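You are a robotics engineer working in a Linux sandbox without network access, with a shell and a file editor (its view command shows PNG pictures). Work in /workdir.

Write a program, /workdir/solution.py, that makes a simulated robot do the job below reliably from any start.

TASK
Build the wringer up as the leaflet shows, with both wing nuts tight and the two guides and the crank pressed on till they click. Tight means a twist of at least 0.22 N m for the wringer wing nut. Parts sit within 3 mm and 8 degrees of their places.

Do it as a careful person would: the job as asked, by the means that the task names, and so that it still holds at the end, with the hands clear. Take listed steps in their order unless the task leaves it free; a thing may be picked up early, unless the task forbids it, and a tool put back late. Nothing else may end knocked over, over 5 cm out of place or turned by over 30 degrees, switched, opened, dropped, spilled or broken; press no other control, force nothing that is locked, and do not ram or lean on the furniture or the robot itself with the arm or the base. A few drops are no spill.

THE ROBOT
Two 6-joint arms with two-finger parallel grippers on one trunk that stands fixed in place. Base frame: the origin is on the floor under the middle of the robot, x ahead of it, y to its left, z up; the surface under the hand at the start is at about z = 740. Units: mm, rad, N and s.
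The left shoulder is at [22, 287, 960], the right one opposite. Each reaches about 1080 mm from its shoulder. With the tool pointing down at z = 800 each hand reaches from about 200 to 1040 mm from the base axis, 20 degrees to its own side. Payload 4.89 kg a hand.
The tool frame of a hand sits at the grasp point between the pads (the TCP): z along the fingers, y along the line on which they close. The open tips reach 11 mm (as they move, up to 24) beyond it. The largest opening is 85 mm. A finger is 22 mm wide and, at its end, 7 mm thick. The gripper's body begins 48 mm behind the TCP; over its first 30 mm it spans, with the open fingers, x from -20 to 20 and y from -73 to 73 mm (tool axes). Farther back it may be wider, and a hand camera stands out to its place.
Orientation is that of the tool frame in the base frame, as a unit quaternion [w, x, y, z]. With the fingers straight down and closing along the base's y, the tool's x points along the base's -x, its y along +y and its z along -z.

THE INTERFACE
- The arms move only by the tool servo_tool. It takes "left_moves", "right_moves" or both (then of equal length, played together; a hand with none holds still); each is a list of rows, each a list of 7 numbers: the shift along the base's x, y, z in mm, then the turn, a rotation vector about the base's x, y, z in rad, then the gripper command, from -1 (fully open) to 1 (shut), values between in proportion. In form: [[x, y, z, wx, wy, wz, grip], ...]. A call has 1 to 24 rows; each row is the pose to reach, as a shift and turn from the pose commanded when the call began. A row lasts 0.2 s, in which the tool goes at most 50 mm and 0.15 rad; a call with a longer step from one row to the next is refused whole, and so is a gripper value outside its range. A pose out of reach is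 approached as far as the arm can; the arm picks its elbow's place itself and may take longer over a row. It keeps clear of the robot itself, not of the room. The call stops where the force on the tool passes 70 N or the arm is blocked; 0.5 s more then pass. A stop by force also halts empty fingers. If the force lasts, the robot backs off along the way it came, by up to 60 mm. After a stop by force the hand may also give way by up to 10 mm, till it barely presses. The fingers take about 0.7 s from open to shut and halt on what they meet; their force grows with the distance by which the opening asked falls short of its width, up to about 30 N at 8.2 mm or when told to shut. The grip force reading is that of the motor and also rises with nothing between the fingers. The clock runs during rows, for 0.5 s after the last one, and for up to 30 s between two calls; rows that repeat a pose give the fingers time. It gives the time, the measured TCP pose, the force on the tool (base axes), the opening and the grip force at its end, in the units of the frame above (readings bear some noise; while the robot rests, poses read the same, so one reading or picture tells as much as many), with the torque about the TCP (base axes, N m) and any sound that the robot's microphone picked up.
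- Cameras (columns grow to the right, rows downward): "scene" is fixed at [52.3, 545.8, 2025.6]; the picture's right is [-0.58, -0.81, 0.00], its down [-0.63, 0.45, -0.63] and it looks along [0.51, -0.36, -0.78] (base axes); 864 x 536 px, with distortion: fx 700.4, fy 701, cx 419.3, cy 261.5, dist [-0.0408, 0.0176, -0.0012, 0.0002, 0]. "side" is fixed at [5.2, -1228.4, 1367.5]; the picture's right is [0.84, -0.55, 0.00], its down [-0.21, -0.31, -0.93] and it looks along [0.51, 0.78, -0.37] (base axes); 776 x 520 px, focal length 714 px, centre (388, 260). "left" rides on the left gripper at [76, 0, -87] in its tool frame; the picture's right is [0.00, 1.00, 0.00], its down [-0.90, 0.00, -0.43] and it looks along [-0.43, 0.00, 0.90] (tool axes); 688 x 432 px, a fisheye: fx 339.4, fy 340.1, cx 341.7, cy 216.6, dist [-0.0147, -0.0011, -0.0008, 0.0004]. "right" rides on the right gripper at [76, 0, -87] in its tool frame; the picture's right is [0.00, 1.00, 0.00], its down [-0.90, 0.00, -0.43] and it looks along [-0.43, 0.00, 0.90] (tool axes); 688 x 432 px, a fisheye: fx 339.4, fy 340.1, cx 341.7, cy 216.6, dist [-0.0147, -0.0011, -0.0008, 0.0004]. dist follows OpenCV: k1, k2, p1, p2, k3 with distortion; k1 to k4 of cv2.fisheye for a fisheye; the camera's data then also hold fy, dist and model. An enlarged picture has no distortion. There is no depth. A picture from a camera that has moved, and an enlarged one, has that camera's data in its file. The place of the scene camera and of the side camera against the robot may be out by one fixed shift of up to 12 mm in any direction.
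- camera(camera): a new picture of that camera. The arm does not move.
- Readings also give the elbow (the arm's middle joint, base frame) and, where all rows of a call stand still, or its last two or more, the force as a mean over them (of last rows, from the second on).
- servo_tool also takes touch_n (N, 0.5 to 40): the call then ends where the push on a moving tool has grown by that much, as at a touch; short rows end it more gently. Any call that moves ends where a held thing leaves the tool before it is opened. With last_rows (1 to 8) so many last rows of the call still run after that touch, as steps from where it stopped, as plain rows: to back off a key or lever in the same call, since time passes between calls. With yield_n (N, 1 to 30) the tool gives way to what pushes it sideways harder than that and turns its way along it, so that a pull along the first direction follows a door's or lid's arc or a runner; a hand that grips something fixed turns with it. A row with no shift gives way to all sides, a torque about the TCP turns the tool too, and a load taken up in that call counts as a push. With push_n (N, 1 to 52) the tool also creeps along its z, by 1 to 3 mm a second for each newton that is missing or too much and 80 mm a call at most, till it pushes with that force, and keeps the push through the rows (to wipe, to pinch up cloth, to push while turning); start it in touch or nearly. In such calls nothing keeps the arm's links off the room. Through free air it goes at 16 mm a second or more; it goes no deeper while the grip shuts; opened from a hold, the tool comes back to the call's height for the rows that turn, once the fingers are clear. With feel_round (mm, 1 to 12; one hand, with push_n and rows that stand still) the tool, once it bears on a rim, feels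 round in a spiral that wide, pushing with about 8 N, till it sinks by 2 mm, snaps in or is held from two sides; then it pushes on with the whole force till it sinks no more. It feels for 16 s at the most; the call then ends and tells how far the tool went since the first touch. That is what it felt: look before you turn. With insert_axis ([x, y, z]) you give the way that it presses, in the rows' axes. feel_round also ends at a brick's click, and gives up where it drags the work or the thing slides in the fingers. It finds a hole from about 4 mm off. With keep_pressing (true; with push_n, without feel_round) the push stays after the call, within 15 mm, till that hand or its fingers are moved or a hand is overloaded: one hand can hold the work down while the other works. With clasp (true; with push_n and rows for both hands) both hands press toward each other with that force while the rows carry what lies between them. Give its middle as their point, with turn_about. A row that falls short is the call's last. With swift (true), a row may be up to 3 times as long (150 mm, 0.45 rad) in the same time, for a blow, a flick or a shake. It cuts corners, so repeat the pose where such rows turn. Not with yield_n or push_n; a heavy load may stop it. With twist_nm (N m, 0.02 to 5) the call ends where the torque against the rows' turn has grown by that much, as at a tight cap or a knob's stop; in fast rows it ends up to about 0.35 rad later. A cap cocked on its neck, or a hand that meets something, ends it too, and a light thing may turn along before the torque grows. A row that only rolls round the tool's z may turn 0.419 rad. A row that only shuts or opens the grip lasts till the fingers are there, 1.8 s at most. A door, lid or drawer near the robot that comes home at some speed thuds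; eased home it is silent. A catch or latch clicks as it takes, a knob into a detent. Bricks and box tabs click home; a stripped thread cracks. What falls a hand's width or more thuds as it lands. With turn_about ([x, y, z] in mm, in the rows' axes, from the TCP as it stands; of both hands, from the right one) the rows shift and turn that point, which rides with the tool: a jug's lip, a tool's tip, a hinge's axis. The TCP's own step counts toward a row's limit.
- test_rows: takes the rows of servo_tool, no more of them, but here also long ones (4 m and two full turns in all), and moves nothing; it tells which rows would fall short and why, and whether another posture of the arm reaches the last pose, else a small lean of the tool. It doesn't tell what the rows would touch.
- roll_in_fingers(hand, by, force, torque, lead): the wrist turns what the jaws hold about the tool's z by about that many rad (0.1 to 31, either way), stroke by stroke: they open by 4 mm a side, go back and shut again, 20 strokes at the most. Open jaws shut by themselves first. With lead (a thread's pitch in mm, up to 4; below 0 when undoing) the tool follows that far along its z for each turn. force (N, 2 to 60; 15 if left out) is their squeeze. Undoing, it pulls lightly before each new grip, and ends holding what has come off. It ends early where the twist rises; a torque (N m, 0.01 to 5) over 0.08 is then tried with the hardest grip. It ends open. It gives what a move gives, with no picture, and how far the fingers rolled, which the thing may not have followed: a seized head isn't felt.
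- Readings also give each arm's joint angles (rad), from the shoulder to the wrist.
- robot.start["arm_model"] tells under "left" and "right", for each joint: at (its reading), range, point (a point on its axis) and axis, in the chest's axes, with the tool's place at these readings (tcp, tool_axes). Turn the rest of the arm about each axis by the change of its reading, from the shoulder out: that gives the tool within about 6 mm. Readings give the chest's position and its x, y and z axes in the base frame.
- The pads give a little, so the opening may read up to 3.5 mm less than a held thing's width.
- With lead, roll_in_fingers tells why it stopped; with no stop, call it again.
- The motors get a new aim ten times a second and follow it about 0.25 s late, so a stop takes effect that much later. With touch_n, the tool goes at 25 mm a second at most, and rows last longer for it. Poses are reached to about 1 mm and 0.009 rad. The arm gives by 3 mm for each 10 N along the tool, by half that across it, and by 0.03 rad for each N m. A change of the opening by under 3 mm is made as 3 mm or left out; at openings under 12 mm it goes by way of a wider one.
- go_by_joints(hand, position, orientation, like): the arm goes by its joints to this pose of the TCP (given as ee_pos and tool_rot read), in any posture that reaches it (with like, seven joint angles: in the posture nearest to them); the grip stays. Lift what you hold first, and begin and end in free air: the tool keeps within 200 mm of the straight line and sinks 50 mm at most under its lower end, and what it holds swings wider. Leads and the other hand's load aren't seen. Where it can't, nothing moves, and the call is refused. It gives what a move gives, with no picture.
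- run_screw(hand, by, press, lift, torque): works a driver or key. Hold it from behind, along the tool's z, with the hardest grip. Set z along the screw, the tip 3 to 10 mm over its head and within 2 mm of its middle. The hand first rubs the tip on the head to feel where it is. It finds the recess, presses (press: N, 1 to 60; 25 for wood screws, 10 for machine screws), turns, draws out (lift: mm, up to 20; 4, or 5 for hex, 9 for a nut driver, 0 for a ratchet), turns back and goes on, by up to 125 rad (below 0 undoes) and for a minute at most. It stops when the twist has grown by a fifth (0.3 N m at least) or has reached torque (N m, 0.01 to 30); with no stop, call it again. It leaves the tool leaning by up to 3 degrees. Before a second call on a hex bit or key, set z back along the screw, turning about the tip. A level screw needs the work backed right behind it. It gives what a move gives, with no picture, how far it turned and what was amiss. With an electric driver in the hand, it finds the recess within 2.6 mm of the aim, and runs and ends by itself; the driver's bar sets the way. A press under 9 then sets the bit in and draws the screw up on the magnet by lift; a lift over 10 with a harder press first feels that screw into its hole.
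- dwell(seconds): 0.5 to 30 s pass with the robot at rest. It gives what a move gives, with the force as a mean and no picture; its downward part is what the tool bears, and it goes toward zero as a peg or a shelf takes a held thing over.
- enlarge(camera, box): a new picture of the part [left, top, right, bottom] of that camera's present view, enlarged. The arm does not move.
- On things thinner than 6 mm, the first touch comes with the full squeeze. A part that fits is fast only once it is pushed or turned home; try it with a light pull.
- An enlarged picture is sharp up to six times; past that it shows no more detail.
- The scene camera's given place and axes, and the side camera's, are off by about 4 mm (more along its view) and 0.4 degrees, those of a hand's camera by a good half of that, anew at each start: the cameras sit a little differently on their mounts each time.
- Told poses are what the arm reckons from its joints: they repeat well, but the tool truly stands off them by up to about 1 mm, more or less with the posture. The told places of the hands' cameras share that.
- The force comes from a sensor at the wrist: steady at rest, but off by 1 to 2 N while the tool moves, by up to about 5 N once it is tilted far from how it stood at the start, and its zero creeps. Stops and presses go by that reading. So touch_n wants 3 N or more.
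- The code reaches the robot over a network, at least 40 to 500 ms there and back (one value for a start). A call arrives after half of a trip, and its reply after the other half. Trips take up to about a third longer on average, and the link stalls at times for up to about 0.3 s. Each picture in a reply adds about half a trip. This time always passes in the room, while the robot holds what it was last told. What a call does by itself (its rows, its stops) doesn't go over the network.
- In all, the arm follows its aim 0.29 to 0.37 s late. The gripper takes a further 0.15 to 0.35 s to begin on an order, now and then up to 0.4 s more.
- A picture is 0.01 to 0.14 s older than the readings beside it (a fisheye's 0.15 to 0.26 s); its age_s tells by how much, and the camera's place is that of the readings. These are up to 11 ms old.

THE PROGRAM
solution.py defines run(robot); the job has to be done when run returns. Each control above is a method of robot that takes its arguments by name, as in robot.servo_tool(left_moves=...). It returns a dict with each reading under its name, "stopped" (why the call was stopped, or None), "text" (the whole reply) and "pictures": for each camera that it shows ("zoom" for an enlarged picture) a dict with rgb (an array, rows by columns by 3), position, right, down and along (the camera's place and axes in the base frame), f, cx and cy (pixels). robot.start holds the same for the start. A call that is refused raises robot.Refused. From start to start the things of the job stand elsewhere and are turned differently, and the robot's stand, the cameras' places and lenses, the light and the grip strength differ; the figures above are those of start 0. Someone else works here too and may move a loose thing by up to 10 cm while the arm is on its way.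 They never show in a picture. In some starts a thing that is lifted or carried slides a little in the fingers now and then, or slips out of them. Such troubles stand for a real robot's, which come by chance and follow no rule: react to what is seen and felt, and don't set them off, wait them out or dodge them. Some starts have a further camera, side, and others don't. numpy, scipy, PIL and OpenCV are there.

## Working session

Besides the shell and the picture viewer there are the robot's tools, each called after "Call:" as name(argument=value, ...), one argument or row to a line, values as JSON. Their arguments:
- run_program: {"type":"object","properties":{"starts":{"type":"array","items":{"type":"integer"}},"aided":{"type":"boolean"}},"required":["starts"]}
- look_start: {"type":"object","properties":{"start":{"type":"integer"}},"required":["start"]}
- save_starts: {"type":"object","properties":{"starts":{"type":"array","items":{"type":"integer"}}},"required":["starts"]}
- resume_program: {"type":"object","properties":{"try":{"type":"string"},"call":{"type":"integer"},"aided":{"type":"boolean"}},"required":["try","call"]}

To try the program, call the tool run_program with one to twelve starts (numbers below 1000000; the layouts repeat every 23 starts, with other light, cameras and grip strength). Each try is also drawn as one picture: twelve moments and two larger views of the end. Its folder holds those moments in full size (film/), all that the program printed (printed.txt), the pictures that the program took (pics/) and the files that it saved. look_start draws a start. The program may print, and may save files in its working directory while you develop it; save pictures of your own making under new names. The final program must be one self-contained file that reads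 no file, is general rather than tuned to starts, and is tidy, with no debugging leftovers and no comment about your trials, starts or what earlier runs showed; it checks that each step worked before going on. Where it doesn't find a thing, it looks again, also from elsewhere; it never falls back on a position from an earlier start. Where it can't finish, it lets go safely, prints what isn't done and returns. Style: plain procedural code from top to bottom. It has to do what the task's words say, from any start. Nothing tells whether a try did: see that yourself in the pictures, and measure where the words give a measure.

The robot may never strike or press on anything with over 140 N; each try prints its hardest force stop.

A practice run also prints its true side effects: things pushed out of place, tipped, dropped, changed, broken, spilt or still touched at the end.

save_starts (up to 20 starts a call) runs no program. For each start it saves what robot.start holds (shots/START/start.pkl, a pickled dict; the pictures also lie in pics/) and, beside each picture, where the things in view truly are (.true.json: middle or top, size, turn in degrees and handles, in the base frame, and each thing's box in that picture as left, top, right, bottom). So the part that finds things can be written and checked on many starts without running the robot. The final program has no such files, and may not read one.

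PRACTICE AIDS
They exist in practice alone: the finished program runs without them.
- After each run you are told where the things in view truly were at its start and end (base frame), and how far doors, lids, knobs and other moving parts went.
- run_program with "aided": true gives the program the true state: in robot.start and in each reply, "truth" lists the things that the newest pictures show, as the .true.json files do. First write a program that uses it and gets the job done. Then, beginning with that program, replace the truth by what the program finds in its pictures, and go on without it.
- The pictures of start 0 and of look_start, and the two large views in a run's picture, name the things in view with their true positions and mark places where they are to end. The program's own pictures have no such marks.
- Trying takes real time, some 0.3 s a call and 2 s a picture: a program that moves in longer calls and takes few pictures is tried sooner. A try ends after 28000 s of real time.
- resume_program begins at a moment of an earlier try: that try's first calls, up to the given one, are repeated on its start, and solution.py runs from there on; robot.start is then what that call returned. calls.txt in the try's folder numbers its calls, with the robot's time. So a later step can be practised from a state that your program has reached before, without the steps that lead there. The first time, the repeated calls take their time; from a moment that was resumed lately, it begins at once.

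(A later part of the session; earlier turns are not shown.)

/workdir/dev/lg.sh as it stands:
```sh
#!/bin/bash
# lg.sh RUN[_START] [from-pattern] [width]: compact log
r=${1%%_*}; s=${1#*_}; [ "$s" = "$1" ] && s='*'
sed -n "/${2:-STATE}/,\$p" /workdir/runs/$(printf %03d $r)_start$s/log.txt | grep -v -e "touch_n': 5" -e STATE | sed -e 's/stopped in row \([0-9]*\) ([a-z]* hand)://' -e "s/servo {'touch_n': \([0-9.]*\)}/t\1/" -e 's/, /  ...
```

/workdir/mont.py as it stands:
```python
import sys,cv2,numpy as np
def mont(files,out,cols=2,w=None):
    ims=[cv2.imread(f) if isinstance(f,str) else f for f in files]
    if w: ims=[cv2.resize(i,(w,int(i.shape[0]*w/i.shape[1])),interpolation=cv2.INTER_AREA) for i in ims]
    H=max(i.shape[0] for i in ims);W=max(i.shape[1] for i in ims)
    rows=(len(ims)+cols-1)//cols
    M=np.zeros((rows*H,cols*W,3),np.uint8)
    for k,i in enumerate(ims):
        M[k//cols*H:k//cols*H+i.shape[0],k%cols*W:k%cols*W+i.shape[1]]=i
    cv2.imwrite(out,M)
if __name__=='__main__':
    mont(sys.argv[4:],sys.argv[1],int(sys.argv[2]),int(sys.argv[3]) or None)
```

```bash
cd /workdir; dev/lg.sh 30_96 '===== 0' 170 | head -50; echo; dev/lg.sh 30_103 '===== 10' 170 | head -70
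```

```text
89 ===== 0 trough
89 PICK crank [1018. -131. 754.] right 11.3 k 0 [[28.0 -3.0 3.0] [-14.0 25.0 129.0] [-24.0 -8.0 14.0] [60.0 15.0 27.0] [-11.0 17.0 -55.0] [-3.0 54.0 94.0]]
94 measure crank 0.87 [1. 0.98] [-0.28 0.12 -0. -0. 0. 0.23] true [-0.6 -1.2 0.8]
96 measure crank 0.79 [0.72 0.93] [0.64 0.14 0. 0. 0. 0.26] true [0.2 -0.9 0.8]
98 shut 8.1
99 take 0.89 [0.18 -0.64 -0.17 -0.26 0.01 0.36] w 8.1 true [0.2 -0.9 0.8]
103 load crank 0.62 [0.63 0.9] [0. 0. 0. 0. 0. 0.] w 8.1 F [-1. -1.5 -0.5] true [0.4 -0.2 1.3]
105 t3 [629.3 -223.6 769.9] F [0.0 -0.9 0.1] M [0.12 0.04 -0.04] w 8.1 TOUCH
106 let go crank [-222.89 -307.7 12.03] tilt [49.4 28.7]
108 measure crank 0.74 [1. 0.98] [-0.21 -0.95 -0. -0. -0. 0.12] true [-0.3 -0.9 0.8]
108 PICK wing nut [821. -116. 748.] right 13.0 k 0 [[-25.0 39.0 126.0] [41.0 -20.0 -21.0] [7.0 21.0 71.0] [-50.0 54.0 -34.0] [0.0 -0.0 -82.0] [4.0 -1.0 -15.0]]
113 recognise ['wing nut'] 0.9 ('wing nut' ([822. -117. 748.]) ([-0.2 -0.2 -0.2]) ([-0. 1. 0.])) 
113 measure wing nut 0.88 [1. 0.98] [1.15 -1.09 0. -0. -0. 0.18] true [-0.2 -0.2 -0.2]
115 recognise ['wing nut'] 0.82 ('wing nut' ([822. -118. 748.]) ([0.1 -1. -0.2]) ([-0. 1. 0.])) 
115 measure wing nut 0.3 [1. 0.94] [0.32 -0.81 -0. -0. -0. 0.21] true [0.1 -1. -0.2]
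117 shut 10.1
118 take 0.62 [2.67 -3.63 0.39 0.08 0. 0.35] w 10.1 true [0.1 -0.3 -0.2]
122 servo {} [957.6 -223.0 958.0] F [-2.8 -0.7 0.8] M [0.12 -0.19 0.2] w 0.0 heard: thud thud | the held thing left the tool; the commanded pose is now the measured one
122 PRINT the wing nut slipped out of the fingers
127 recognise ['wing nut'] 0.89 ('wing nut' ([1225. -219. 748.]) ([0.4 -1.4 0.8]) ([0.33 0.95 -0.])) 
127 missing []
127 PICK trough [674. 50. 752.] left 0.6 k 0 [[-2.0 7.0 -70.0] [2.0 -7.0 104.0]]
135 measure trough 0.99 [1. 0.99] [1.66 -1.4 -0. 0. 0. 0.08] true [-0.5 -0.8 -0.1]
137 measure trough 0.88 [1. 0.95] [-0.2 -0.56 -0. -0. 0. -0.05] true [-0.7 -1.3 -0.1]
139 shut 54.9
140 take 0.84 [-0.07 -0.7 -0.1 -0.05 -0. 0.29] w 54.9 true [-1. -1. -0.1]
146 load trough 0.29 [0.99 0.96] [0.19 -0. -1.49 0. 0. 0.] w 54.9 F [-0.8 0.3 -2.] true [-0.2 -0.9 1.3]
147 frame 0.79 [-0.36 -0.38 0.16] [-0. 0. 0.01]
149 t6 [848.1 50.7 783.8] F [0.3 0.8 -0.7] M [-0.01 -0.09 0.04] w 54.9 TOUCH
152 t6 [848.7 50.2 777.9] F [0.4 1.4 -0.4] M [-0.18 -0.09 0.03] w 54.9 TOUCH
153 let go trough [0.48 -1. 13.26] tilt [-0. 0.4]
155 seat trough True 1 0.98 [1. 0.99] true [0.7 0.5 -0.2]
155 ===== 1 axle block
155 PICK axle block [737. -197. 768.] left 3.4 k 0 [[5.0 -2.0 -23.0] [5.0 1.0 8.0]]
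161 measure axle block 0.87 [1. 0.93] [0.51 -0.79 -0. -0. -0. 0.28] true [-1. -0.3 0.5]
163 measure axle block 0.86 [1. 0.98] [-0.24 -0.27 -0. 0. -0. 0.04] true [-1.3 -0.6 0.5]
165 shut 31.6
166 take 0.84 [0.28 0.17 -0.03 -0.14 0. 0.18] w 31.6 true [-1.3 -0.7 -0.5]
170 load axle block 0.84 [1. 1.] [0. 0. 0. 0. 0. 0.] w 31.6 F [-0.7 0.6 -0.5] true [-0.2 -0.4 0.1]
171 frame 0.63 [-0.31 -0.17 0.16] [0. -0. -0.01]
173 t6 [859.1 168.1 898.5] F [-0.1 0.7 -0.8] M [-0.09 -0.04 0.0] w 31.6 
174 let go axle block [0.2 118.42 89.04] tilt [-0.1 0.1]
176 seat axle block True 1 0.65 [0.18 0.73] true [-0.2 -0.5 -0.5]
176 ===== 2 axle block
176 PICK axle block [771. -357. 768.] right 3.1 k 0 [[1.0 5.0 74.0] [5.0 -1.0 -15.0]]
184 measure axle block 0.9 [1. 0.97] [-0.18 0.57 -0. 0. -0. -0.02] true [0. -1. 0.5]
186 measure axle block 0.9 [1. 0.98] [0.07 0.15 -0. 0. -0. 0.01] true [0.1 -0.8 0.5]
188 shut 31.6
189 take 0.89 [0.75 0.04 0.16 0.03 -0. -0.03] w 31.6 true [0.5 -0.9 -0.5]
193 load axle block 0.84 [1. 0.99] [0. 0. 0. 0. 0. 0.] w 31.6 F [-0.7 0.1 -0.9] true [0.5 -0.4 0.1]

613 ===== 10 wing nut
613 PICK wing nut [700. -149. 748.] right 7.8 k 0 [[-0.0 -0.0 -45.0] [0.0 0.0 32.0] [22.0 -4.0 -11.0] [-50.0 -55.0 35.0] [0.0 0.0 80.0] [0.0 0.0 9.0]]
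620 missing ['guide']
621 recognise ['wing nut'] 0.91 ('wing nut' ([700. -149. 748.]) ([-0.6 -0. -0.2]) ([0. 1. 0.])) 
621 measure wing nut 0.47 [1. 0.97] [0.04 -0.37 -0. 0. -0. 0.25] true [-0.6 -0. -0.2]
623 recognise ['wing nut'] 0.92 ('wing nut' ([701. -149. 748.]) ([-0.2 0.1 -0.2]) ([0. 1. -0.])) 
623 measure wing nut 0.45 [1. 1.] [0.37 0.17 -0. -0. -0. -0.07] true [-0.2 0.1 -0.2]
625 shut 17.8
626 take 0.86 [0.27 -0.46 -0.11 -0.14 -0. -0.3] w 17.8 true [-1. -0.5 -0.2]
630 load wing nut 0.71 [1. 0.86] [0. 0. 0. 0. 0. 0.] w 17.8 F [0.1 0. 0.6] true [-0.3 -1.2 -0.2]
631 missing ['guide']
632 t3 [665.3 55.2 765.5] F [0.3 0.8 1.0] M [-0.13 0.02 -0.02] w 17.8 TOUCH
633 let go wing nut [-175.54 0.48 7.72] tilt [-49.5 28.9]
635 recognise ['wing nut'] 0.93 ('wing nut' ([662. 53. 748.]) ([-0.6 0.2 0.8]) ([-0.33 0.95 0.])) 
635 measure wing nut 0.78 [1. 1.] [-2.5 -1.68 -0.04 16.54 -9.35 1.05] true [-0.6 0.2 0.8]
635 PICK wing nut [662. 53. 748.] right 6.2 k 0 [[23.0 -32.0 117.0] [52.0 3.0 2.0] [0.0 0.0 40.0] [0.0 0.0 9.0]]
639 missing ['guide']
640 recognise ['wing nut'] 0.84 ('wing nut' ([662. 53. 748.]) ([-1. 0.5 0.8]) ([-0.33 0.95 0.])) 
640 measure wing nut 0.88 [1. 0.92] [-0.42 0.23 -0. 0. -0. -0.52] true [-1. 0.5 0.8]
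642 recognise ['wing nut'] 0.89 ('wing nut' ([662. 53. 748.]) ([-0.8 0.4 0.8]) ([-0.33 0.95 -0.])) 
642 measure wing nut 0.93 [1. 0.98] [0.14 -0.1 -0. -0. -0. 0.12] true [-0.8 0.4 0.8]
644 t3 [650.7 56.4 767.7] F [0.3 1.3 1.3] M [-0.15 0.04 -0.06] w 43.0 TOUCH
646 servo {} [650.1 56.5 768.7] F [0.1 2.6 1.1] M [-0.14 -0.07 -0.04] w 22.0 the held thing left the tool; the commanded pose is now the measured one
647 PRINT the fingers did not get the wing nut
647 PICK wing nut [662. 53. 748.] right 6.2 k 0 [[23.0 -32.0 116.0] [52.0 3.0 2.0] [0.0 0.0 40.0] [0.0 0.0 9.0]]
649 missing ['guide']
650 recognise ['wing nut'] 0.88 ('wing nut' ([660. 46. 748.]) ([-1.8 0.5 0.8]) ([0. 1. -0.])) 
650 measure wing nut 0.85 [1. 1.] [-0.76 -2.54 0.05 -18.82 4.17 33.36] true [-1.8 0.5 0.8]
650 PRINT the wing nut lies otherwise than planned for
650 PICK wing nut [660. 46. 748.] left 2.8 k 0 [[19.0 11.0 28.0] [-50.0 -55.0 35.0] [0.0 0.0 80.0] [0.0 0.0 9.0]]
657 missing ['guide']
658 recognise ['wing nut'] 0.86 ('wing nut' ([660. 46. 748.]) ([-1.9 1.1 0.8]) ([-0.33 0.95 0.])) 
658 measure wing nut 0.46 [1. 0.99] [-0.14 0.6 -0.04 18.95 1.44 0.05] true [-1.9 1.1 0.8]
658 PRINT the wing nut lies otherwise than planned for
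658 PICK wing nut [660. 46. 748.] right 6.2 k 0 [[38.0 -10.0 -26.0] [-45.0 29.0 -25.0] [0.0 -0.0 -11.0] [0.0 0.0 9.0]]
663 missing ['guide']
664 recognise ['wing nut'] 0.87 ('wing nut' ([660. 45. 748.]) ([-2. -0.1 0.8]) ([-0.33 0.95 0.])) 
664 measure wing nut 0.88 [1. 0.99] [-0.07 -1.22 -0. 0. 0. -0.16] true [-2. -0.1 0.8]
666 recognise ['wing nut'] 0.81 ('wing nut' ([660. 45. 748.]) ([-2.1 -0.1 0.8]) ([-0.33 0.95 -0.])) 
666 measure wing nut 0.42 [1. 0.88] [-0.16 0.02 0. -0. -0. 0.02] true [-2.1 -0.1 0.8]
668 t3 [648.9 40.9 767.8] F [1.7 0.7 2.0] M [-0.14 0.21 -0.03] w 44.1 TOUCH
671 PRINT the fingers did not get the wing nut
671 PICK wing nut [660. 45. 748.] right 6.2 k 0 [[37.0 -10.0 -26.0] [-45.0 29.0 -25.0] [0.0 -0.0 -11.0] [0.0 0.0 9.0]]
673 missing ['guide']
674 recognise ['wing nut'] 0.87 ('wing nut' ([661. 44. 748.]) ([-1. -0.2 0.8]) ([-0.33 0.95 0.])) 
674 measure wing nut 0.45 [1. 0.99] [1.11 -0.65 -0. 0. 0. 2.65] true [-1. -0.2 0.8]
676 recognise ['wing nut'] 0.81 ('wing nut' ([660. 44. 748.]) ([-1.8 -0.5 0.8]) ([-0.33 0.95 -0.])) 
676 measure wing nut 0.34 [1. 0.88] [-0.81 -0.31 0. -0. -0. 0.03] true [-1.8 -0.5 0.8]
678 t3 [649.5 39.6 767.7] F [2.2 1.4 1.0] M [-0.19 0.19 -0.01] w 44.1 TOUCH
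680 servo {} [648.8 39.7 769.6] F [1.1 1.4 1.6] M [-0.14 0.14 -0.03] w 30.8 the held thing left the tool; the commanded pose is now the measured one
681 PRINT the fingers did not get the wing nut
681 PICK wing nut [660. 44. 748.] left 6.3 k 0 [[28.0 28.0 -152.0] [51.0 -10.0 -8.0] [0.0 -0.0 -20.0] [0.0 0.0 9.0]]
686 missing ['guide']
687 recognise ['wing nut'] 0.88 ('wing nut' ([664. 37. 748.]) ([-1.2 0. 0.8]) ([-0.33 0.95 -0.])) 
687 measure wing nut 0.69 [1. 1.] [2.55 -3.19 -0. 0. 0. 21.36] true [-1.2 0. 0.8]
687 PRINT the wing nut lies otherwise than planned for
687 PICK wing nut [664. 37. 748.] right 6.2 k 0 [[38.0 9.0 -1.0] [-45.0 29.0 -25.0] [0.0 -0.0 -11.0] [0.0 0.0 9.0]]
692 missing ['guide']
693 recognise ['wing nut'] 0.88 ('wing nut' ([664. 36. 748.]) ([-1.1 -1. 0.8]) ([-0.33 0.95 0.])) 
693 measure wing nut 0.55 [1. 0.99] [0.07 -1.02 0. -0. 0. -0.16] true [-1.1 -1. 0.8]
695 recognise ['wing nut'] 0.81 ('wing nut' ([663. 36. 748.]) ([-1.6 -1.3 0.8]) ([-0.33 0.95 -0.])) 
695 measure wing nut 0.39 [1. 0.89] [-0.45 -0.31 0. 0. -0. 0.04] true [-1.6 -1.3 0.8]
697 t3 [654.7 27.4 767.5] F [1.3 0.6 0.9] M [-0.09 0.08 0.03] w 43.8 TOUCH
699 servo {} [654.3 27.5 768.2] F [0.7 1.5 2.4] M [-0.15 0.15 -0.01] w 30.8 the held thing left the tool; the commanded pose is now the measured one
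700 PRINT the fingers did not get the wing nut
700 PICK wing nut [663. 36. 748.] right 6.2 k 0 [[38.0 9.0 -1.0] [-45.0 29.0 -25.0] [0.0 -0.0 -11.0] [0.0 0.0 9.0]]
702 missing ['guide']
703 recognise ['wing nut'] 0.87 ('wing nut' ([670. 28. 748.]) ([-1.6 -0.6 0.8]) ([-0.33 0.95 0.])) 
703 measure wing nut 0.3 [1. 1.] [4.16 -4.06 -0. -0. 0. 26.22] true [-1.6 -0.6 0.8]
703 PRINT the wing nut lies otherwise than planned for
```

```bash
cd /workdir
dev/lg.sh 30_103 'cal' 170 | grep -n -e guide -e PRINT -e thud -e '=====' -e 'PICK' | head -40
```

```text
9:51 recognise ['spring' 'guide'] 0.85 ('guide' ([1058. -54. 751.]) ([-1.1 0.9 -0.3]) ([-0. 1. -0.06])) 
10:51 missing ['axle block' 'pressure block' 'spring' 'wing nut' 'guide' 'crank']
13:59 recognise ['spring' 'guide'] 0.87 ('guide' ([1059. -56. 751.]) ([-0.5 -0.6 -0.3]) ([-0. 1. -0.06])) 
14:59 measure guide 0.24 [1. 0.99] [0.71 -1.65 -0. 0.03 0.03 -0.69] true [-0.5 -0.6 -0.3]
19:69 recognise ['spring' 'guide'] 0.88 ('guide' ([636. -156. 751.]) ([-1.3 0.9 -0.3]) ([-0. 1. -0.06])) 
20:70 recognise ['spring' 'guide'] 0.99 ('spring' ([860. -302. 756.]) ([-1.1 0.6 -0.5]) ([0. -0. 1.])) 
21:71 recognise ['spring' 'guide'] 0.98 ('spring' ([725. -330. 756.]) ([-1.6 0.6 -0.5]) ([0. -0. 1.])) 
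35:93 ===== 0 trough
36:93 PICK wing nut [869. -109. 748.] right 14.5 k 0 [[17.0 51.0 -111.0] [-53.0 -5.0 4.0] [37.0 7.0 9.0] [-52.0 1.0 -1.0] [0.0 -0.0 -2.0] [4.0 -1.0 -15.0]]
49:116 PICK trough [688. 72. 752.] left 0.5 k 0 [[-3.0 6.0 -67.0] [2.0 -7.0 104.0]]
60:144 ===== 1 axle block
61:144 PICK axle block [677. -68. 768.] left 3.0 k 0 [[0.0 0.0 -47.0] [0.0 0.0 8.0]]
66:157 servo {} [677.4 -67.7 964.1] F [0.6 0.3 -0.1] M [-0.03 0.1 -0.03] w 0.0 heard: thud | the held thing left the tool; the commanded pose is now the measured one
67:157 PRINT the axle block slipped out of the fingers
68:158 servo {} [634.0 484.2 1078.5] F [0.4 -0.2 -0.1] M [0.06 0.08 0.01] w 0.0 heard: thud
70:165 missing ['guide']
73:174 missing ['guide']
74:178 missing ['guide']
75:181 missing ['guide']
76:184 recognise ['spring' 'guide'] 0 None 
77:184 missing ['guide']
78:187 missing ['guide']
79:189 missing ['guide']
80:191 missing ['guide']
81:194 recognise ['spring' 'guide'] 0.45 ('guide' ([1215. 294. 751.]) ([155.8 349.2 -0.3]) ([0. 1. -0.06])) 
82:194 missing ['guide']
83:197 recognise ['spring' 'guide'] 0.66 ('spring' ([819. 442. 749.]) ([-41.6 745. -6.5]) ([0. 1. -0.])) 
84:198 recognise ['spring' 'guide'] 0.53 ('guide' ([701. 343. 756.]) ([-357.8 397.9 5.4]) ([-0. 0. 1.])) 
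85:199 recognise ['spring' 'guide'] 0.54 ('guide' ([769. 410. 751.]) ([-289.6 464.5 -0.3]) ([0. 1. -0.06])) 
86:199 missing ['guide']
87:204 missing ['guide']
88:206 missing ['guide']
89:208 missing ['guide']
90:210 missing ['guide']
91:213 recognise ['spring' 'guide'] 0.5 ('spring' ([1212. 292. 749.]) ([350.8 594.7 -6.6]) ([0. 1. -0.])) 
92:213 missing ['guide']
93:213 PICK axle block [739. -441. 768.] right 5.0 k 0 [[0.0 -0.0 78.0] [0.0 -0.0 -28.0] [0.0 0.0 20.0] [0.0 0.0 8.0]]
94:217 missing ['guide']
100:225 PRINT the axle block slipped out of the fingers
102:232 recognise ['spring' 'guide'] 0.09 ('guide' ([683. -25. 789.]) ([-376. 29.7 38.3]) ([0.2 0.22 0.95])) LEAN
```

```bash
cd /workdir; dev/lg.sh 30_108 '===== 15' 150 | head -90
```

```text
632 ===== 15 crank
632 PICK crank [877. -423. 754.] right 7.2 k 0 [[-11.0 24.0 -69.0] [59.0 -20.0 7.0] [-3.0 20.0 99.0] [-22.0 51.0 -63.0]]
637 measure crank 0.83 [1. 0.99] [0.87 -1.22 0. 0. 0. -0.2] true [-0.8 -0.1 0.8]
639 measure crank 0.7 [1. 0.95] [0.16 0.16 0. 0. 0. 0.12] true [-0.6 0.2 0.8]
641 shut 24.0
642 take 0.8 [0.03 -1.08 -0.11 0.84 0.02 0.98] w 24.0 true [-1. 0.1 0.9]
647 load crank 0.64 [1. 0.97] [0. 0. 0. 0. 0. 0.] w 24.0 F [2.4 1.4 4.9] true [-0.7 -0.9 0.6]
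649 t3 [640.7 -103.4 792.7] F [2.3 1.3 6.4] M [0.01 0.88 -0.09] w 24.0 TOUCH
650 let go crank [-176.44 -31.87 4.26] tilt [-2.5 15.7]
652 measure crank 0.85 [0.86 0.98] [-1.16 1.37 0. 0. 0. -1.77] true [-0.9 0.6 -0.4]
652 PICK crank [665. -138. 773.] right 1.2 k 0 [[-2.0 20.0 97.0] [-22.0 51.0 -63.0]]
656 recognise ['crank'] 0.68 ('crank' ([665. -138. 773.]) ([-0.9 0.9 -0.4]) ([-0.28 -0. 0.96])) 
656 measure crank 0.54 [1. 0.97] [0.68 0.35 0. 0. 0. 0.93] true [-0.9 0.8 -0.4]
658 measure crank 0.69 [1. 0.9] [-0. -0.23 0. 0. -0. 0.02] true [-0.9 0.6 -0.4]
660 shut 24.0
661 take 0.77 [0.2 0.66 0.43 0.2 -0. 0.71] w 24.0 true [-1.4 0.6 -0.4]
667 load crank 0.82 [0.76 0.84] [0. 0. 0. 0. 0. 0.] w 24.0 F [3.3 3. 2.6] true [1.6 -0.1 -0.7]
668 frame 0.75 [-0.17 -0.44 0.01] [0. 0. 0.]
670 t10 [847.5 -336.7 844.0] F [2.5 1.7 2.8] M [-0.58 0.2 0.34] w 24.0 TOUCH
671 load crank 0.62 [0.78 0.83] [0. 0. 0. 0. 0. 0.] w 24.0 F [2.5 1.7 2.8] true [1.8 0.3 -0.1]
673 t10 [848.3 -336.5 844.2] F [3.3 2.4 3.0] M [-0.63 0.24 0.37] w 24.0 TOUCH
674 load crank 0.72 [0.78 0.82] [0. 0. 0. 0. 0. 0.] w 24.0 F [3.3 2.4 3.] true [2.5 0.4 -0.8]
676 t10 [847.8 -336.3 844.7] F [2.7 1.9 2.8] M [-0.61 0.23 0.36] w 24.0 TOUCH
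677 load crank 0.59 [0.77 0.82] [0. 0. 0. 0. 0. 0.] w 24.0 F [2.7 1.9 2.8] true [3.1 0.5 -0.3]
679 t10 [847.4 -335.4 844.9] F [3.3 2.5 2.5] M [-0.59 0.23 0.34] w 24.0 TOUCH
680 load crank 0.64 [0.76 0.8] [-2.01 -0.03 1.48 0. 0. 0.] w 24.0 F [3.3 2.5 2.5] true [2.8 1.4 -2.6]
682 t10 [846.7 -334.9 846.8] F [3.5 2.9 2.3] M [-0.57 0.25 0.38] w 24.0 TOUCH
683 load crank 0.46 [0.79 0.77] [-1.82 -0.03 1.33 0. 0. 0.] w 24.0 F [3.5 2.9 2.3] true [3.1 2. -5.]
684 t12 [846.8 -333.9 846.8] F [3.3 3.4 2.4] M [-0.63 0.24 0.36] w 24.0 TOUCH
685 load crank 0.27 [0.78 0.72] [-2.02 -0.04 1.48 0. 0. 0.] w 24.0 F [3.3 3.4 2.4] true [3.3 3. -7.5]
686 t14 [846.9 -333.2 846.8] F [2.8 2.9 2.5] M [-0.59 0.2 0.3] w 23.6 TOUCH
687 load crank 0 [0.74 0.61] [0. 0. 0. 0. 0. 0.] w 23.6 F [2.8 2.9 2.5] true [6.1 4.3 -7.4]
687 PRINT the crank does not lie in the fingers as it should
692 t3 [674.0 -187.5 772.4] F [1.6 1.5 0.6] M [-0.31 0.18 0.08] w 23.6 
693 let go crank [-177.34 -30.11 0.03] tilt [-2.6 15.9]
695 recognise ['crank'] 0.82 ('crank' ([672. -143. 773.]) ([-1.5 0.2 -0.4]) ([-0.28 -0. 0.96])) 
695 measure crank 0.68 [1. 0.97] [0.66 -4.87 -0. -0. -0. -7.84] true [-1.5 0.2 -0.4]
695 PICK crank [672. -143. 773.] right 1.2 k 0 [[0.0 20.0 90.0] [-22.0 51.0 -63.0]]
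698 measure crank 0.48 [1. 0.97] [0.04 0.45 0. 0. -0. 0.14] true [-1.5 0.7 -0.4]
700 measure crank 0.69 [1. 0.9] [0.04 -0.38 0. 0. -0. 0.06] true [-1.5 0.3 -0.4]
702 shut 24.0
703 take 0.77 [0.1 0.61 -0.28 0.23 -0. 0.63] w 24.0 true [-1.1 0.3 -0.4]
709 load crank 0.82 [0.78 0.84] [0. 0. 0. 0. 0. 0.] w 24.0 F [3.6 3.4 2.4] true [1.9 -0.2 -0.8]
710 frame 0.76 [0.11 -0.34 0.01] [0. 0. 0.01]
712 t10 [848.0 -335.9 844.4] F [3.0 2.7 2.4] M [-0.59 0.2 0.35] w 24.0 TOUCH
713 load crank 0.4 [0.78 0.84] [-1.62 -0.03 1.18 0. 0. 0.] w 24.0 F [3. 2.7 2.4] true [2.3 0.4 -1.3]
715 t10 [848.5 -335.7 846.0] F [3.4 1.8 2.8] M [-0.65 0.25 0.38] w 24.0 TOUCH
716 load crank 0.73 [0.78 0.84] [0. 0. 0. 0. 0. 0.] w 24.0 F [3.4 1.8 2.8] true [1.6 1.4 -2.7]
718 t10 [848.5 -335.2 846.8] F [3.5 3.2 2.1] M [-0.59 0.24 0.39] w 24.0 TOUCH
719 load crank 0.52 [0.78 0.84] [0. 0. 0. 0. 0. 0.] w 24.0 F [3.5 3.2 2.1] true [2.6 1.9 -2.9]
721 t10 [847.2 -335.0 846.7] F [4.0 2.7 2.4] M [-0.67 0.28 0.42] w 24.0 TOUCH
722 load crank 0.63 [0.77 0.81] [0. 0. 0. 0. 0. 0.] w 24.0 F [4. 2.7 2.4] true [2.3 2.1 -3.]
724 t10 [846.8 -334.8 845.9] F [3.1 2.4 2.6] M [-0.65 0.25 0.35] w 24.0 TOUCH
725 load crank 0.8 [0.77 0.82] [0. 0. 0. 0. 0. 0.] w 24.0 F [3.1 2.4 2.6] true [1.9 2. -2.7]
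727 t10 [847.0 -334.8 845.2] F [3.5 2.0 3.2] M [-0.68 0.24 0.37] w 24.0 TOUCH
728 load crank 0.8 [0.78 0.81] [0. 0. 0. 0. 0. 0.] w 24.0 F [3.5 2. 3.2] true [1.9 1.5 -2.5]
730 t10 [847.9 -334.6 845.8] F [3.5 1.9 2.7] M [-0.6 0.24 0.39] w 24.0 TOUCH
731 load crank 0.88 [0.77 0.81] [0. 0. 0. 0. 0. 0.] w 24.0 F [3.5 1.9 2.7] true [2.9 1.6 -1.9]
733 t10 [849.3 -334.4 846.2] F [3.2 2.4 3.2] M [-0.64 0.23 0.36] w 24.0 TOUCH
734 load crank 0.66 [0.78 0.84] [0. 0. 0. 0. 0. 0.] w 24.0 F [3.2 2.4 3.2] true [2.3 2.6 -2.4]
736 t10 [849.2 -333.8 846.3] F [3.4 3.0 2.5] M [-0.61 0.24 0.36] w 24.0 TOUCH
737 load crank 0.51 [0.78 0.79] [0. 0. 0. 0. 0. 0.] w 24.0 F [3.4 3. 2.5] true [2.3 4.3 -4.4]
738 t12 [849.4 -333.3 847.1] F [3.7 2.9 2.5] M [-0.59 0.26 0.41] w 24.0 TOUCH
739 load crank 0.55 [0.78 0.8] [0. 0. 0. 0. 0. 0.] w 24.0 F [3.7 2.9 2.5] true [2.6 5.7 -4.5]
740 t14 [848.9 -332.2 846.6] F [3.4 3.0 2.9] M [-0.65 0.23 0.36] w 24.0 TOUCH
741 load crank 0 [0.75 0.69] [0. 0. 0. 0. 0. 0.] w 24.0 F [3.4 3. 2.9] true [4. 15.9 -19.]
741 PRINT the crank does not lie in the fingers as it should
746 t3 [673.9 -187.8 770.3] F [1.7 1.5 0.9] M [-0.32 0.19 0.07] w 24.0 
747 let go crank [-176.27 -35.28 0.13] tilt [-0.2 16.]
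749 recognise ['crank'] 0.71 ('crank' ([669. -150. 773.]) ([-1.5 1. -0.4]) ([-0.28 0. 0.96])) 
749 measure crank 0.58 [1. 0.98] [-0.8 -6.02 0. 0. 0. 1.74] true [-1.6 2.3 -0.4]
749 PICK crank [669. -149. 773.] right 1.3 k 0 [[-1.0 20.0 -88.0] [-22.0 51.0 117.0]]
753 recognise ['crank'] 0.67 ('crank' ([670. -150. 773.]) ([-1.3 0.5 -0.4]) ([-0.28 0. 0.96])) 
753 measure crank 0.51 [1. 0.92] [0.34 -1.76 0. -0. 0. 0.04] true [-1.3 0.5 -0.4]
755 recognise ['crank'] 0.58 ('crank' ([670. -150. 773.]) ([-1.4 1.2 -0.4]) ([-0.28 0. 0.96])) 
755 measure crank 0.51 [1. 0.87] [-0.12 0.68 0. -0. 0. -0.01] true [-1.4 1.2 -0.4]
757 shut 24.0
758 take 0.36 [0.24 0.28 0.02 0.21 0. 0.48] w 24.0 true [-0.7 1.2 -0.4]
764 load crank 0.7 [1. 0.84] [0. 0. 0. 0. 0. 0.] w 24.0 F [4.1 3.1 2.1] true [0.2 -0.4 -1.5]
765 frame 0.87 [-0.14 0.09 0.02] [-0. 0. 0.01]
767 t10 [849.1 -335.6 844.7] F [3.7 3.0 1.7] M [-0.63 0.26 0.37] w 24.0 TOUCH
768 load crank 0.55 [1. 0.82] [0. 0. 0. 0. 0. 0.] w 24.0 F [3.7 3. 1.7] true [1.2 0.6 -1.4]
770 t10 [850.1 -324.0 844.1] F [2.9 1.4 1.6] M [-0.71 0.2 0.33] w 24.0 TOUCH
771 let go crank [1.08 -146.25 94.35] tilt [-0.1 -57.3]
773 seat crank True 1 0.18 [0.96 0.9] true [-0.7 -4.1 10.3]
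776 shut 0.0
779 t4 [850.5 -353.1 828.0] F [3.0 2.1 2.4] M [-0.54 0.08 0.53] w 0.0 TOUCH
786 servo {} [851.3 -345.7 837.4] F [2.8 -13.2 -3.3] M [-0.71 0.06 0.49] w 0.0 heard: snap
790 PRINT real 1927 cpu 122
```

```bash
cd /workdir; ls runs/030_start108 | grep -E '^v0(66[6-9]|68[0-9]|76[4-9])'; python3 mont.py pics/m1.png 3 520 runs/030_start108/v0668* runs/030_start108/v0667* runs/030_start108/v0685* runs/030_start108/v0765* runs/030_start108/v0764* runs/030_start108/r0773.png; dev/lg.sh 30_92 '===== 15' 150 | tail -32
```

```text
v0667_l.jpg
v0668_f.jpg
v0680_l.jpg
v0683_l.jpg
v0685_l.jpg
v0687_l.jpg
v0764_l.jpg
v0765_f.jpg
v0768_l.jpg
697 frame 0.79 [-0.29 -0.27 0.03] [0. 0. 0.]
699 t10 [848.6 -274.0 843.6] F [0.2 -2.1 -2.3] M [-0.03 -0.07 0.0] w 24.0 TOUCH
700 let go crank [-0.63 -146.17 94.13] tilt [-0. -57.3]
711 seat crank False 10 0.03 [0.49 0.77] true [0.9 -4.6 10.4]
711 PRINT the crank did not stay in its place
719 seat crank False 8 0.03 [0.5 0.78] true [0.9 -4.6 10.4]
723 recognise ['crank'] 0.41 ('crank' ([818. -259. 774.]) ([-30.5 21.7 -17.9]) ([-0.36 0.91 0.21])) LEAN
723 missing ['crank']
725 missing ['crank']
731 missing ['crank']
735 missing ['crank']
738 missing ['crank']
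741 missing ['crank']
743 missing ['crank']
745 missing ['crank']
748 recognise ['crank'] 0.58 ('crank' ([872. -282. 768.]) ([23.4 -1.1 -24.]) ([0.11 -0.94 0.33])) LEAN
748 missing ['crank']
751 recognise ['crank'] 0.53 ('crank' ([882. -298. 773.]) ([33.1 -17.3 -19.4]) ([-0.28 -0. 0.96])) 
751 missing ['crank']
757 recognise ['crank'] 0.5 ('crank' ([871. -294. 767.]) ([22.2 -12.7 -24.7]) ([-0.17 -0.79 0.6])) LEAN
757 missing ['crank']
759 missing ['crank']
762 recognise ['crank'] 0.11 ('crank' ([827. -253. 781.]) ([-21.7 27.6 -11.5]) ([-0.04 0.98 0.19])) LEAN
762 missing ['crank']
764 missing ['crank']
767 recognise ['crank'] 0.48 ('crank' ([820. -263. 771.]) ([-29.1 17.8 -20.6]) ([-0.4 0.91 0.14])) LEAN
767 missing ['crank']
767 PRINT the crank was felt to go in and is seen nowhere else
771 shut 0.0
774 t4 [852.0 -302.7 828.3] F [0.3 -2.6 0.3] M [-0.11 -0.14 -0.03] w 0.0 TOUCH
780 servo {} [851.9 -295.8 837.6] F [1.2 -13.9 -4.7] M [-0.25 -0.08 0.05] w 0.0 heard: snap
784 PRINT real 1665 cpu 113
```

View /workdir/pics/m1.png

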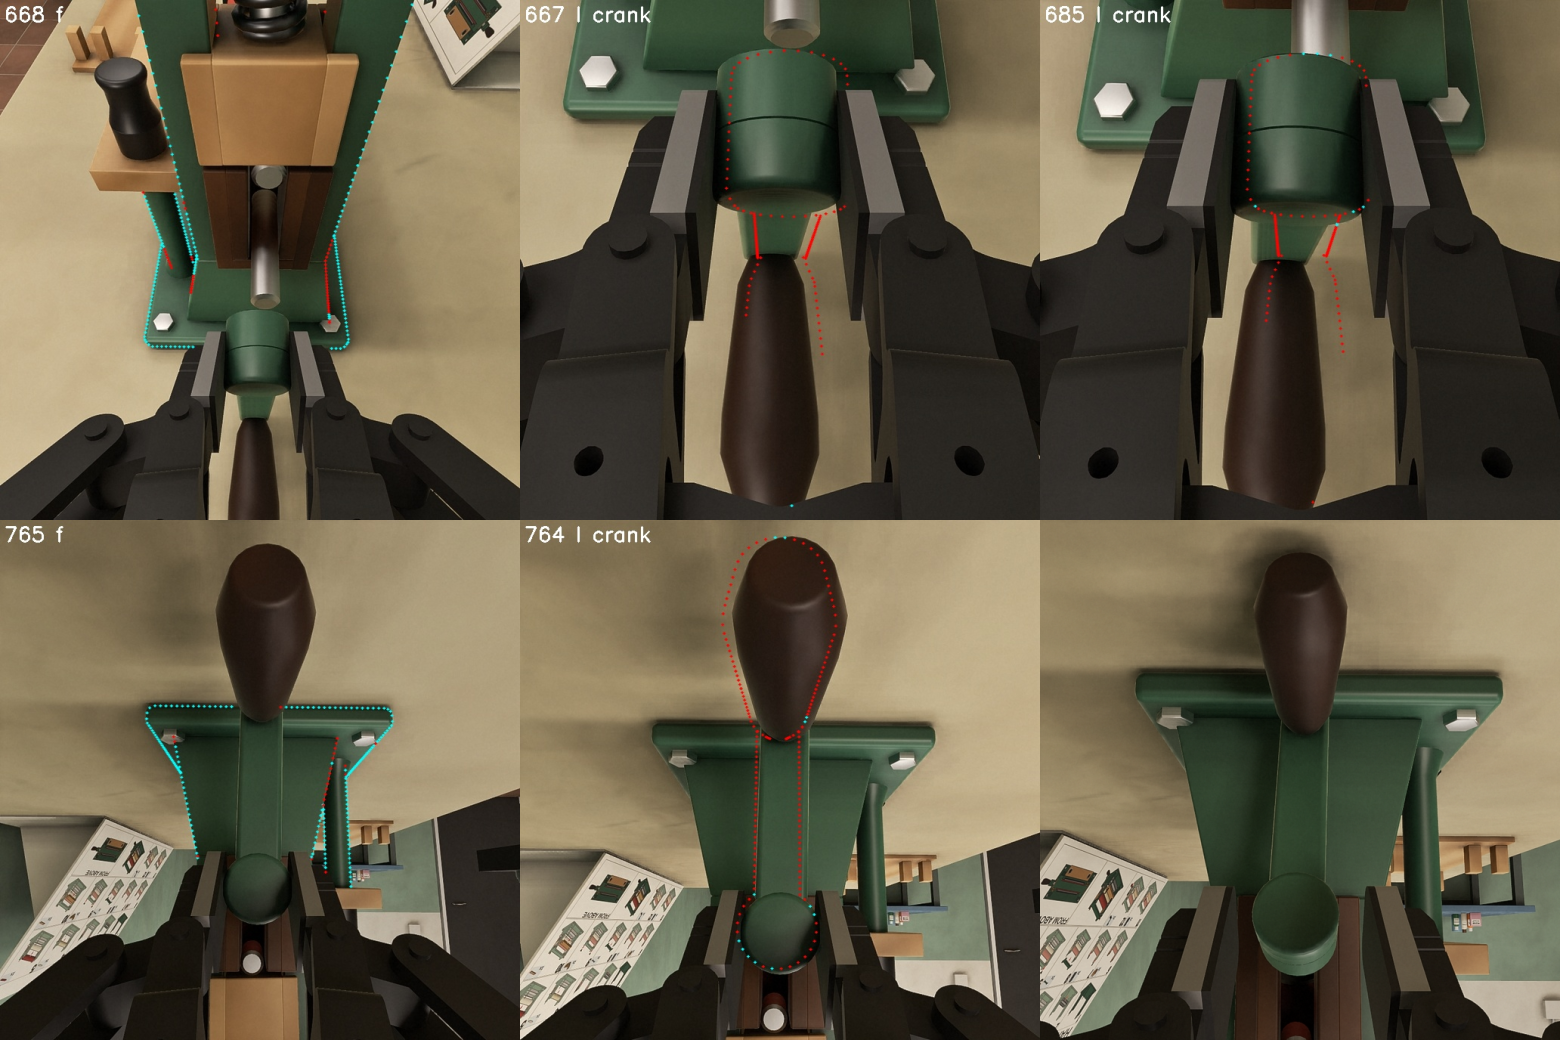

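```bash
cd /workdir; sed -n '/^def outline/,$p' dev/src/04_vision.py
```

```text
def outline(pic, kind, T, others):
    """The visible outline of a shape at T in the camera's axes: points, pixels, outward normals, colours."""
    form = SHAPES[kind]
    sight = inv(T)[:3, 3] - form.points
    i = np.flatnonzero((sight * form.face1).sum(1) * (sight * form.face2).sum(1) < 0)
    i = i[in_view(pic, apply(pic.eye @ T, form.points[i]), [thing(kind, pic.eye @ T)] + others)]
    points = form.points[i]
    uv = project(pic, apply(T, points))
    normal = unit(project(pic, apply(T, points + 0.1 * form.along[i])) - uv)[:, ::-1] * (1, -1)
    outward = project(pic, apply(T, points + 0.1 * (form.face1[i] + form.face2[i]))) - uv
    return points, uv, normal * np.sign((normal * outward).sum(1))[:, None], form.colour[i]


def find_edges(pic, uv, normal, colours, reach):
    """How far along each normal the body's colour ends, and how clear that edge is."""
    gap = int(np.clip(reach.mean(), 5, 8))
    steps = np.arange(-np.ceil(reach.max()) - gap / 2, np.ceil(reach.max()) + gap / 2 + 0.1, 0.5)
    tint = lab = 0
    for aside in (-1.5, 0, 1.5):
        at = (uv + aside * normal[:, ::-1] * (1, -1))[:, None] + steps[:, None] * normal[:, None]
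        at = at.astype(np.float32)
        tint = tint + cv2.remap(pic.tint, at, None, cv2.INTER_LINEAR, borderMode=cv2.BORDER_REPLICATE) / 3
        lab = lab + cv2.remap(pic.lab, at, None, cv2.INTER_LINEAR, borderMode=cv2.BORDER_REPLICATE) / 3
    like = np.zeros(tint.shape[:2])
    for colour in set(colours):
        like[colours == colour] = likeness(tint[colours == colour], colour)
    slope = norm((lab[:, gap + 2:2 - gap] - lab[:, gap - 2:-gap - 2]) * (0.5, 1, 1), axis=2)
    inner, outer = like[:, :-2 * gap], like[:, 2 * gap:]
    merit = np.sqrt(slope) * np.maximum(inner - outer, 0.5 * np.minimum(inner, 0.5) * (colours == CREAM)[:, None])
    steps = steps[gap:-gap]
    peak = (slope >= np.roll(slope, 1, 1)) & (slope > np.roll(slope, -1, 1))
    peak[:, [0, -1]] = False
    best = (merit * peak * np.exp(-(steps / reach[:, None]) ** 2)).argmax(1).clip(1, len(steps) - 2)
    row = np.arange(len(uv))
    a, b, c = (slope[row, best + k] for k in (-1, 0, 1))
    offset = steps[best] + 0.25 * ((a - c) / (a + c - 2 * b - 1e-6)).clip(-1, 1)
    return offset, ((merit * peak)[row, best] / 0.7 - 0.2).clip(0, 1)


def adjust(sightings, spread, reaches, start=None):
    """Fits unknowns of the given spread so that outlines fall on the pictures' edges.

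    A sighting is (picture, kind, function from the unknowns to the pose in the camera's axes,
    things that may hide it). Gives the unknowns and the share of the outlines that agrees.
    """
    spread = np.array(spread, float)
    x = np.zeros(len(spread)) if start is None else start.copy()
    agree = [0]
    for reach in reaches:
        normal_matrix, pull, agree = np.eye(len(x)), -x / spread, []
        for pic, kind, placed, others in sightings:
            T = placed(x)
            points, uv, normal, colours = outline(pic, kind, T, others)
            if len(points) < 5:
                continue
            scale = pic.f / apply(T, points)[:, 2]
            span = np.minimum(reach * scale + 2, 60)
            offset, weight = find_edges(pic, uv, normal, colours, span)
            agree += list((weight > 0.2) & (abs(offset) < 1 + 0.5 * scale))
            weight = weight / (1 + (offset / (0.5 * span)) ** 2) / (1.5 + 0.3 * scale)
            J = np.array([((project(pic, apply(placed(x + 1e-3 * step), points)) - uv) * normal).sum(1) * 1e3
                          for step in np.diag(spread)]) * weight
            normal_matrix += J @ J.T
            pull = pull + J @ (offset * weight)
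        x += spread * np.linalg.solve(normal_matrix, pull)
    return x, sum(agree) / max(len(agree), 20)


def refine(pics, item, others, spread, reaches=(4, 3, 2, 1.2, 0.7, 0.5), axes=np.eye(4)):
    """The pose near the thing's that fits the pictures best. The spread is along the given axes."""
    about = pose(axes[:3, :3], middle(item))
    rest = inv(about) @ item.pose
    sightings = [(pic, item.kind, lambda x, M=inv(pic.eye) @ about: M @ motion(x) @ rest,
                  others + hand_things(pic.tool, pic.opening)) for pic in pics]
    x, agree = adjust(sightings, spread, reaches)
    return about @ motion(x) @ rest, agree


def blind_mask(pic, others):
    return covered(pic, others + hand_things(pic.tool, pic.opening), 2)


def colour_match(pic, item, others):
    """The share of the thing that is in plain view, and the share of that which has its colours."""
    form, likes = SHAPES[item.kind], []
    for colour, points in zip(form.colours, form.inner):
        points = apply(item.pose, points)
        u, v = pixels(pic, points[in_view(pic, points, others + hand_things(pic.tool, pic.opening))]).astype(int).T
        likes += list(likeness(pic.tint[v, u], colour))
    return len(likes) / sum(map(len, form.inner)), sum(likes) / max(len(likes), 1)


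def match_poses(pic, kind, guesses, reach, blind):
    """Slides each guess over the picture by up to reach mm. Gives (score, pose), the best first."""
    form = SHAPES[kind]
    centre = apply(guesses[0], form.middle)
    cell = np.clip(form.radius / 24, 1, max(2.5, form.radius / 60))
    zoom = min(1, apply(inv(pic.eye), centre)[2] / pic.f / cell)
    slack = int(reach / cell) + 2
    drawn = [[(c, (p + 0.5) * zoom - 0.5) for c, p in polygons(pic, thing(kind, T))] for T in guesses]
    every = np.vstack([p for bodies in drawn for _, p in bodies]).clip(-pic.size * zoom, 2 * pic.size * zoom)
    low = np.floor(every.min(0)) - 5
    size = (every.max(0) + 6 - low).astype(int)
    crop = np.c_[np.eye(2), slack - low]

    def shrunk(image):
        small = cv2.resize(image.astype(np.float32), None, fx=zoom, fy=zoom, interpolation=cv2.INTER_AREA)
        return cv2.warpAffine(small, crop, tuple(size + 2 * slack), flags=cv2.INTER_NEAREST)

    free = shrunk(~blind)
    like = {colour: shrunk(likeness(pic.tint, colour) * ~blind) for colour in set(form.colours)}
    found = []
    for T, bodies in zip(guesses, drawn):
        labels = np.zeros(size[::-1], np.uint8)
        for colour, polygon in bodies:
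            fill(labels, polygon - low, colour)
        inside = (labels > 0).astype(np.float32)
        score = -0.7 * cv2.matchTemplate(free, inside, cv2.TM_CCORR)
        for colour in like:
            body = (labels == colour).astype(np.float32)
            rim = cv2.dilate(body, np.ones((7, 7))) * (1 - inside)
            score += cv2.matchTemplate(like[colour], 1.7 * body - 0.7 * rim, cv2.TM_CCORR)
        _, top, _, at = cv2.minMaxLoc(score)
        old = apply(T, form.middle)
        new = on_level(pic, pixels(pic, old) + (np.array(at) - slack) / zoom, old[2])[0]
        found.append((top / max(inside.sum(), 1), shift(*(new - old)) @ T))
    return sorted(found, key=lambda entry: -entry[0])


def propped(pic, item, others):
    """The thing's pose, moved along the line of sight till it just bears on the table or on other things."""
    back = unit(pic.eye[:3, 3] - middle(item))
    for distance in range(-12, 60):
        T = shift(*back * distance) @ item.pose
        balls = placed_balls(T, SHAPES[item.kind].balls)
        if balls[:, 2].min() > world.table_z - 0.5 and gaps(balls, others, 1).min() > -1.5:
            return T
    return item.pose


def rated(pic, kind, T, others, leaning=False):
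    """Fits a guess to the picture. Gives a score from 0 to 1, and the thing."""
    form = SHAPES[kind]
    wide = max(3, form.radius / 12)
    reaches = (wide, wide, wide / 2, 1.5, 1, 0.6)
    for _ in range(2 if leaning else 0):
        T, _ = refine([pic], thing(kind, propped(pic, thing(kind, T), others)), others, LEANING, reaches)
        T = propped(pic, thing(kind, T), others)
    T, agree = refine([pic], thing(kind, T), others, ON_TABLE, reaches)
    share, match = colour_match(pic, thing(kind, T), others)
    overlap = np.mean(gaps(placed_balls(T, form.balls), others, 1) < -1)
    return (agree + match) / 2 * min(1, share / 0.7) - min(0.25, 2 * overlap), thing(kind, T, [pic] * leaning)


def best_of(*entries):
    return max(entries, key=lambda entry: entry[0], default=(0, None))


def recognise(pic, kinds, uv, reach, others):
    """The thing of one of these kinds that lies near the pixel, with its score."""
    blind = blind_mask(pic, [other for other in others if other.kind not in ("rack", "frame")])
    results = []
    for kind in kinds:
        form, found = SHAPES[kind], []
        for rest, yaws, doubt in RESTS[kind]:
            height = world.table_z + apply(rest, form.middle)[2]
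            x, y, _ = on_level(pic, uv, height)[0]
            guesses = [shift(x, y, world.table_z) @ turn("z", yaw) @ rest for yaw in yaws]
            found += [(score - doubt, doubt, T) for score, T in match_poses(pic, kind, guesses, reach, blind)[:3]]
        found.sort(key=lambda entry: -entry[0])
        for score, doubt, T in found[:8]:
            if score > max(0.15, found[0][0] - 0.2):
                T = match_poses(pic, kind, [T], reach / 2, blind)[0][1]
                score, item = rated(pic, kind, T, others)
                results.append((score - doubt, item))
    results.sort(key=lambda entry: -entry[0])
    if world.surveyed and best_of(*results)[0] < 0.75:
        for _, item in results[:5]:
            score, item = rated(pic, item.kind, item.pose, others, True)
            results.append((score - 0.15, item))
    return best_of(*results)


def long_end_right(pic, roller):
    """Whether the picture shows the cream roller's long axle at the end where its pose has it."""
    votes = 0
    for side in SIDES:
        line = apply(roller.pose, [(0, 0, side * z) for z in range(AXLE_END - 21, AXLE_END - 4)])
        aside = unit(np.cross(roller.pose[:3, 2], line[0] - pic.eye[:3, 3]))
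        strip = line[:, None] + np.linspace(-8, 8, 17)[:, None] * aside
        if in_view(pic, strip.reshape(-1, 3), hand_things(pic.tool, pic.opening) + [world.frame]).all():
            bands = np.median(cv2.remap(pic.tint, pixels(pic, strip).astype(np.float32), None, cv2.INTER_LINEAR), axis=0)
            votes += side * (norm(np.diff(bands, axis=0), axis=1).sum() - 0.8)
    return votes >= 0


def over_table(points):
    return ((points[..., :2] > world.table[0] + 6) & (points[..., :2] < world.table[1] - 6)).all(-1)


def patches(pic, colour, known, least):
    """Areas and middle pixels of the patches of a colour on the table that no known thing explains."""
    rows, columns = np.indices(known[::4, ::4].shape) * 4
    inside = over_table(on_level(pic, np.c_[columns.ravel(), rows.ravel()], world.table_z)).reshape(rows.shape)
    table = cv2.resize(inside.astype(np.uint8), tuple(pic.size), interpolation=cv2.INTER_NEAREST)
    mask = table & (likeness(pic.tint, colour) > 0.5) & ~known
    mask = cv2.morphologyEx(cv2.morphologyEx(mask, cv2.MORPH_OPEN, np.ones((3, 3))), cv2.MORPH_CLOSE, np.ones((5, 5)))
    found = []
    for left, top, width, height, area in cv2.connectedComponentsWithStats(mask)[2][1:]:
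        uv = np.array([left + width / 2, top + height / 2])
        scale = pic.f / apply(inv(pic.eye), on_level(pic, uv, world.table_z))[0, 2]
        if area / scale ** 2 > least:
            found.append((area / scale ** 2, uv))
    return sorted(found, key=lambda entry: -entry[0])
```

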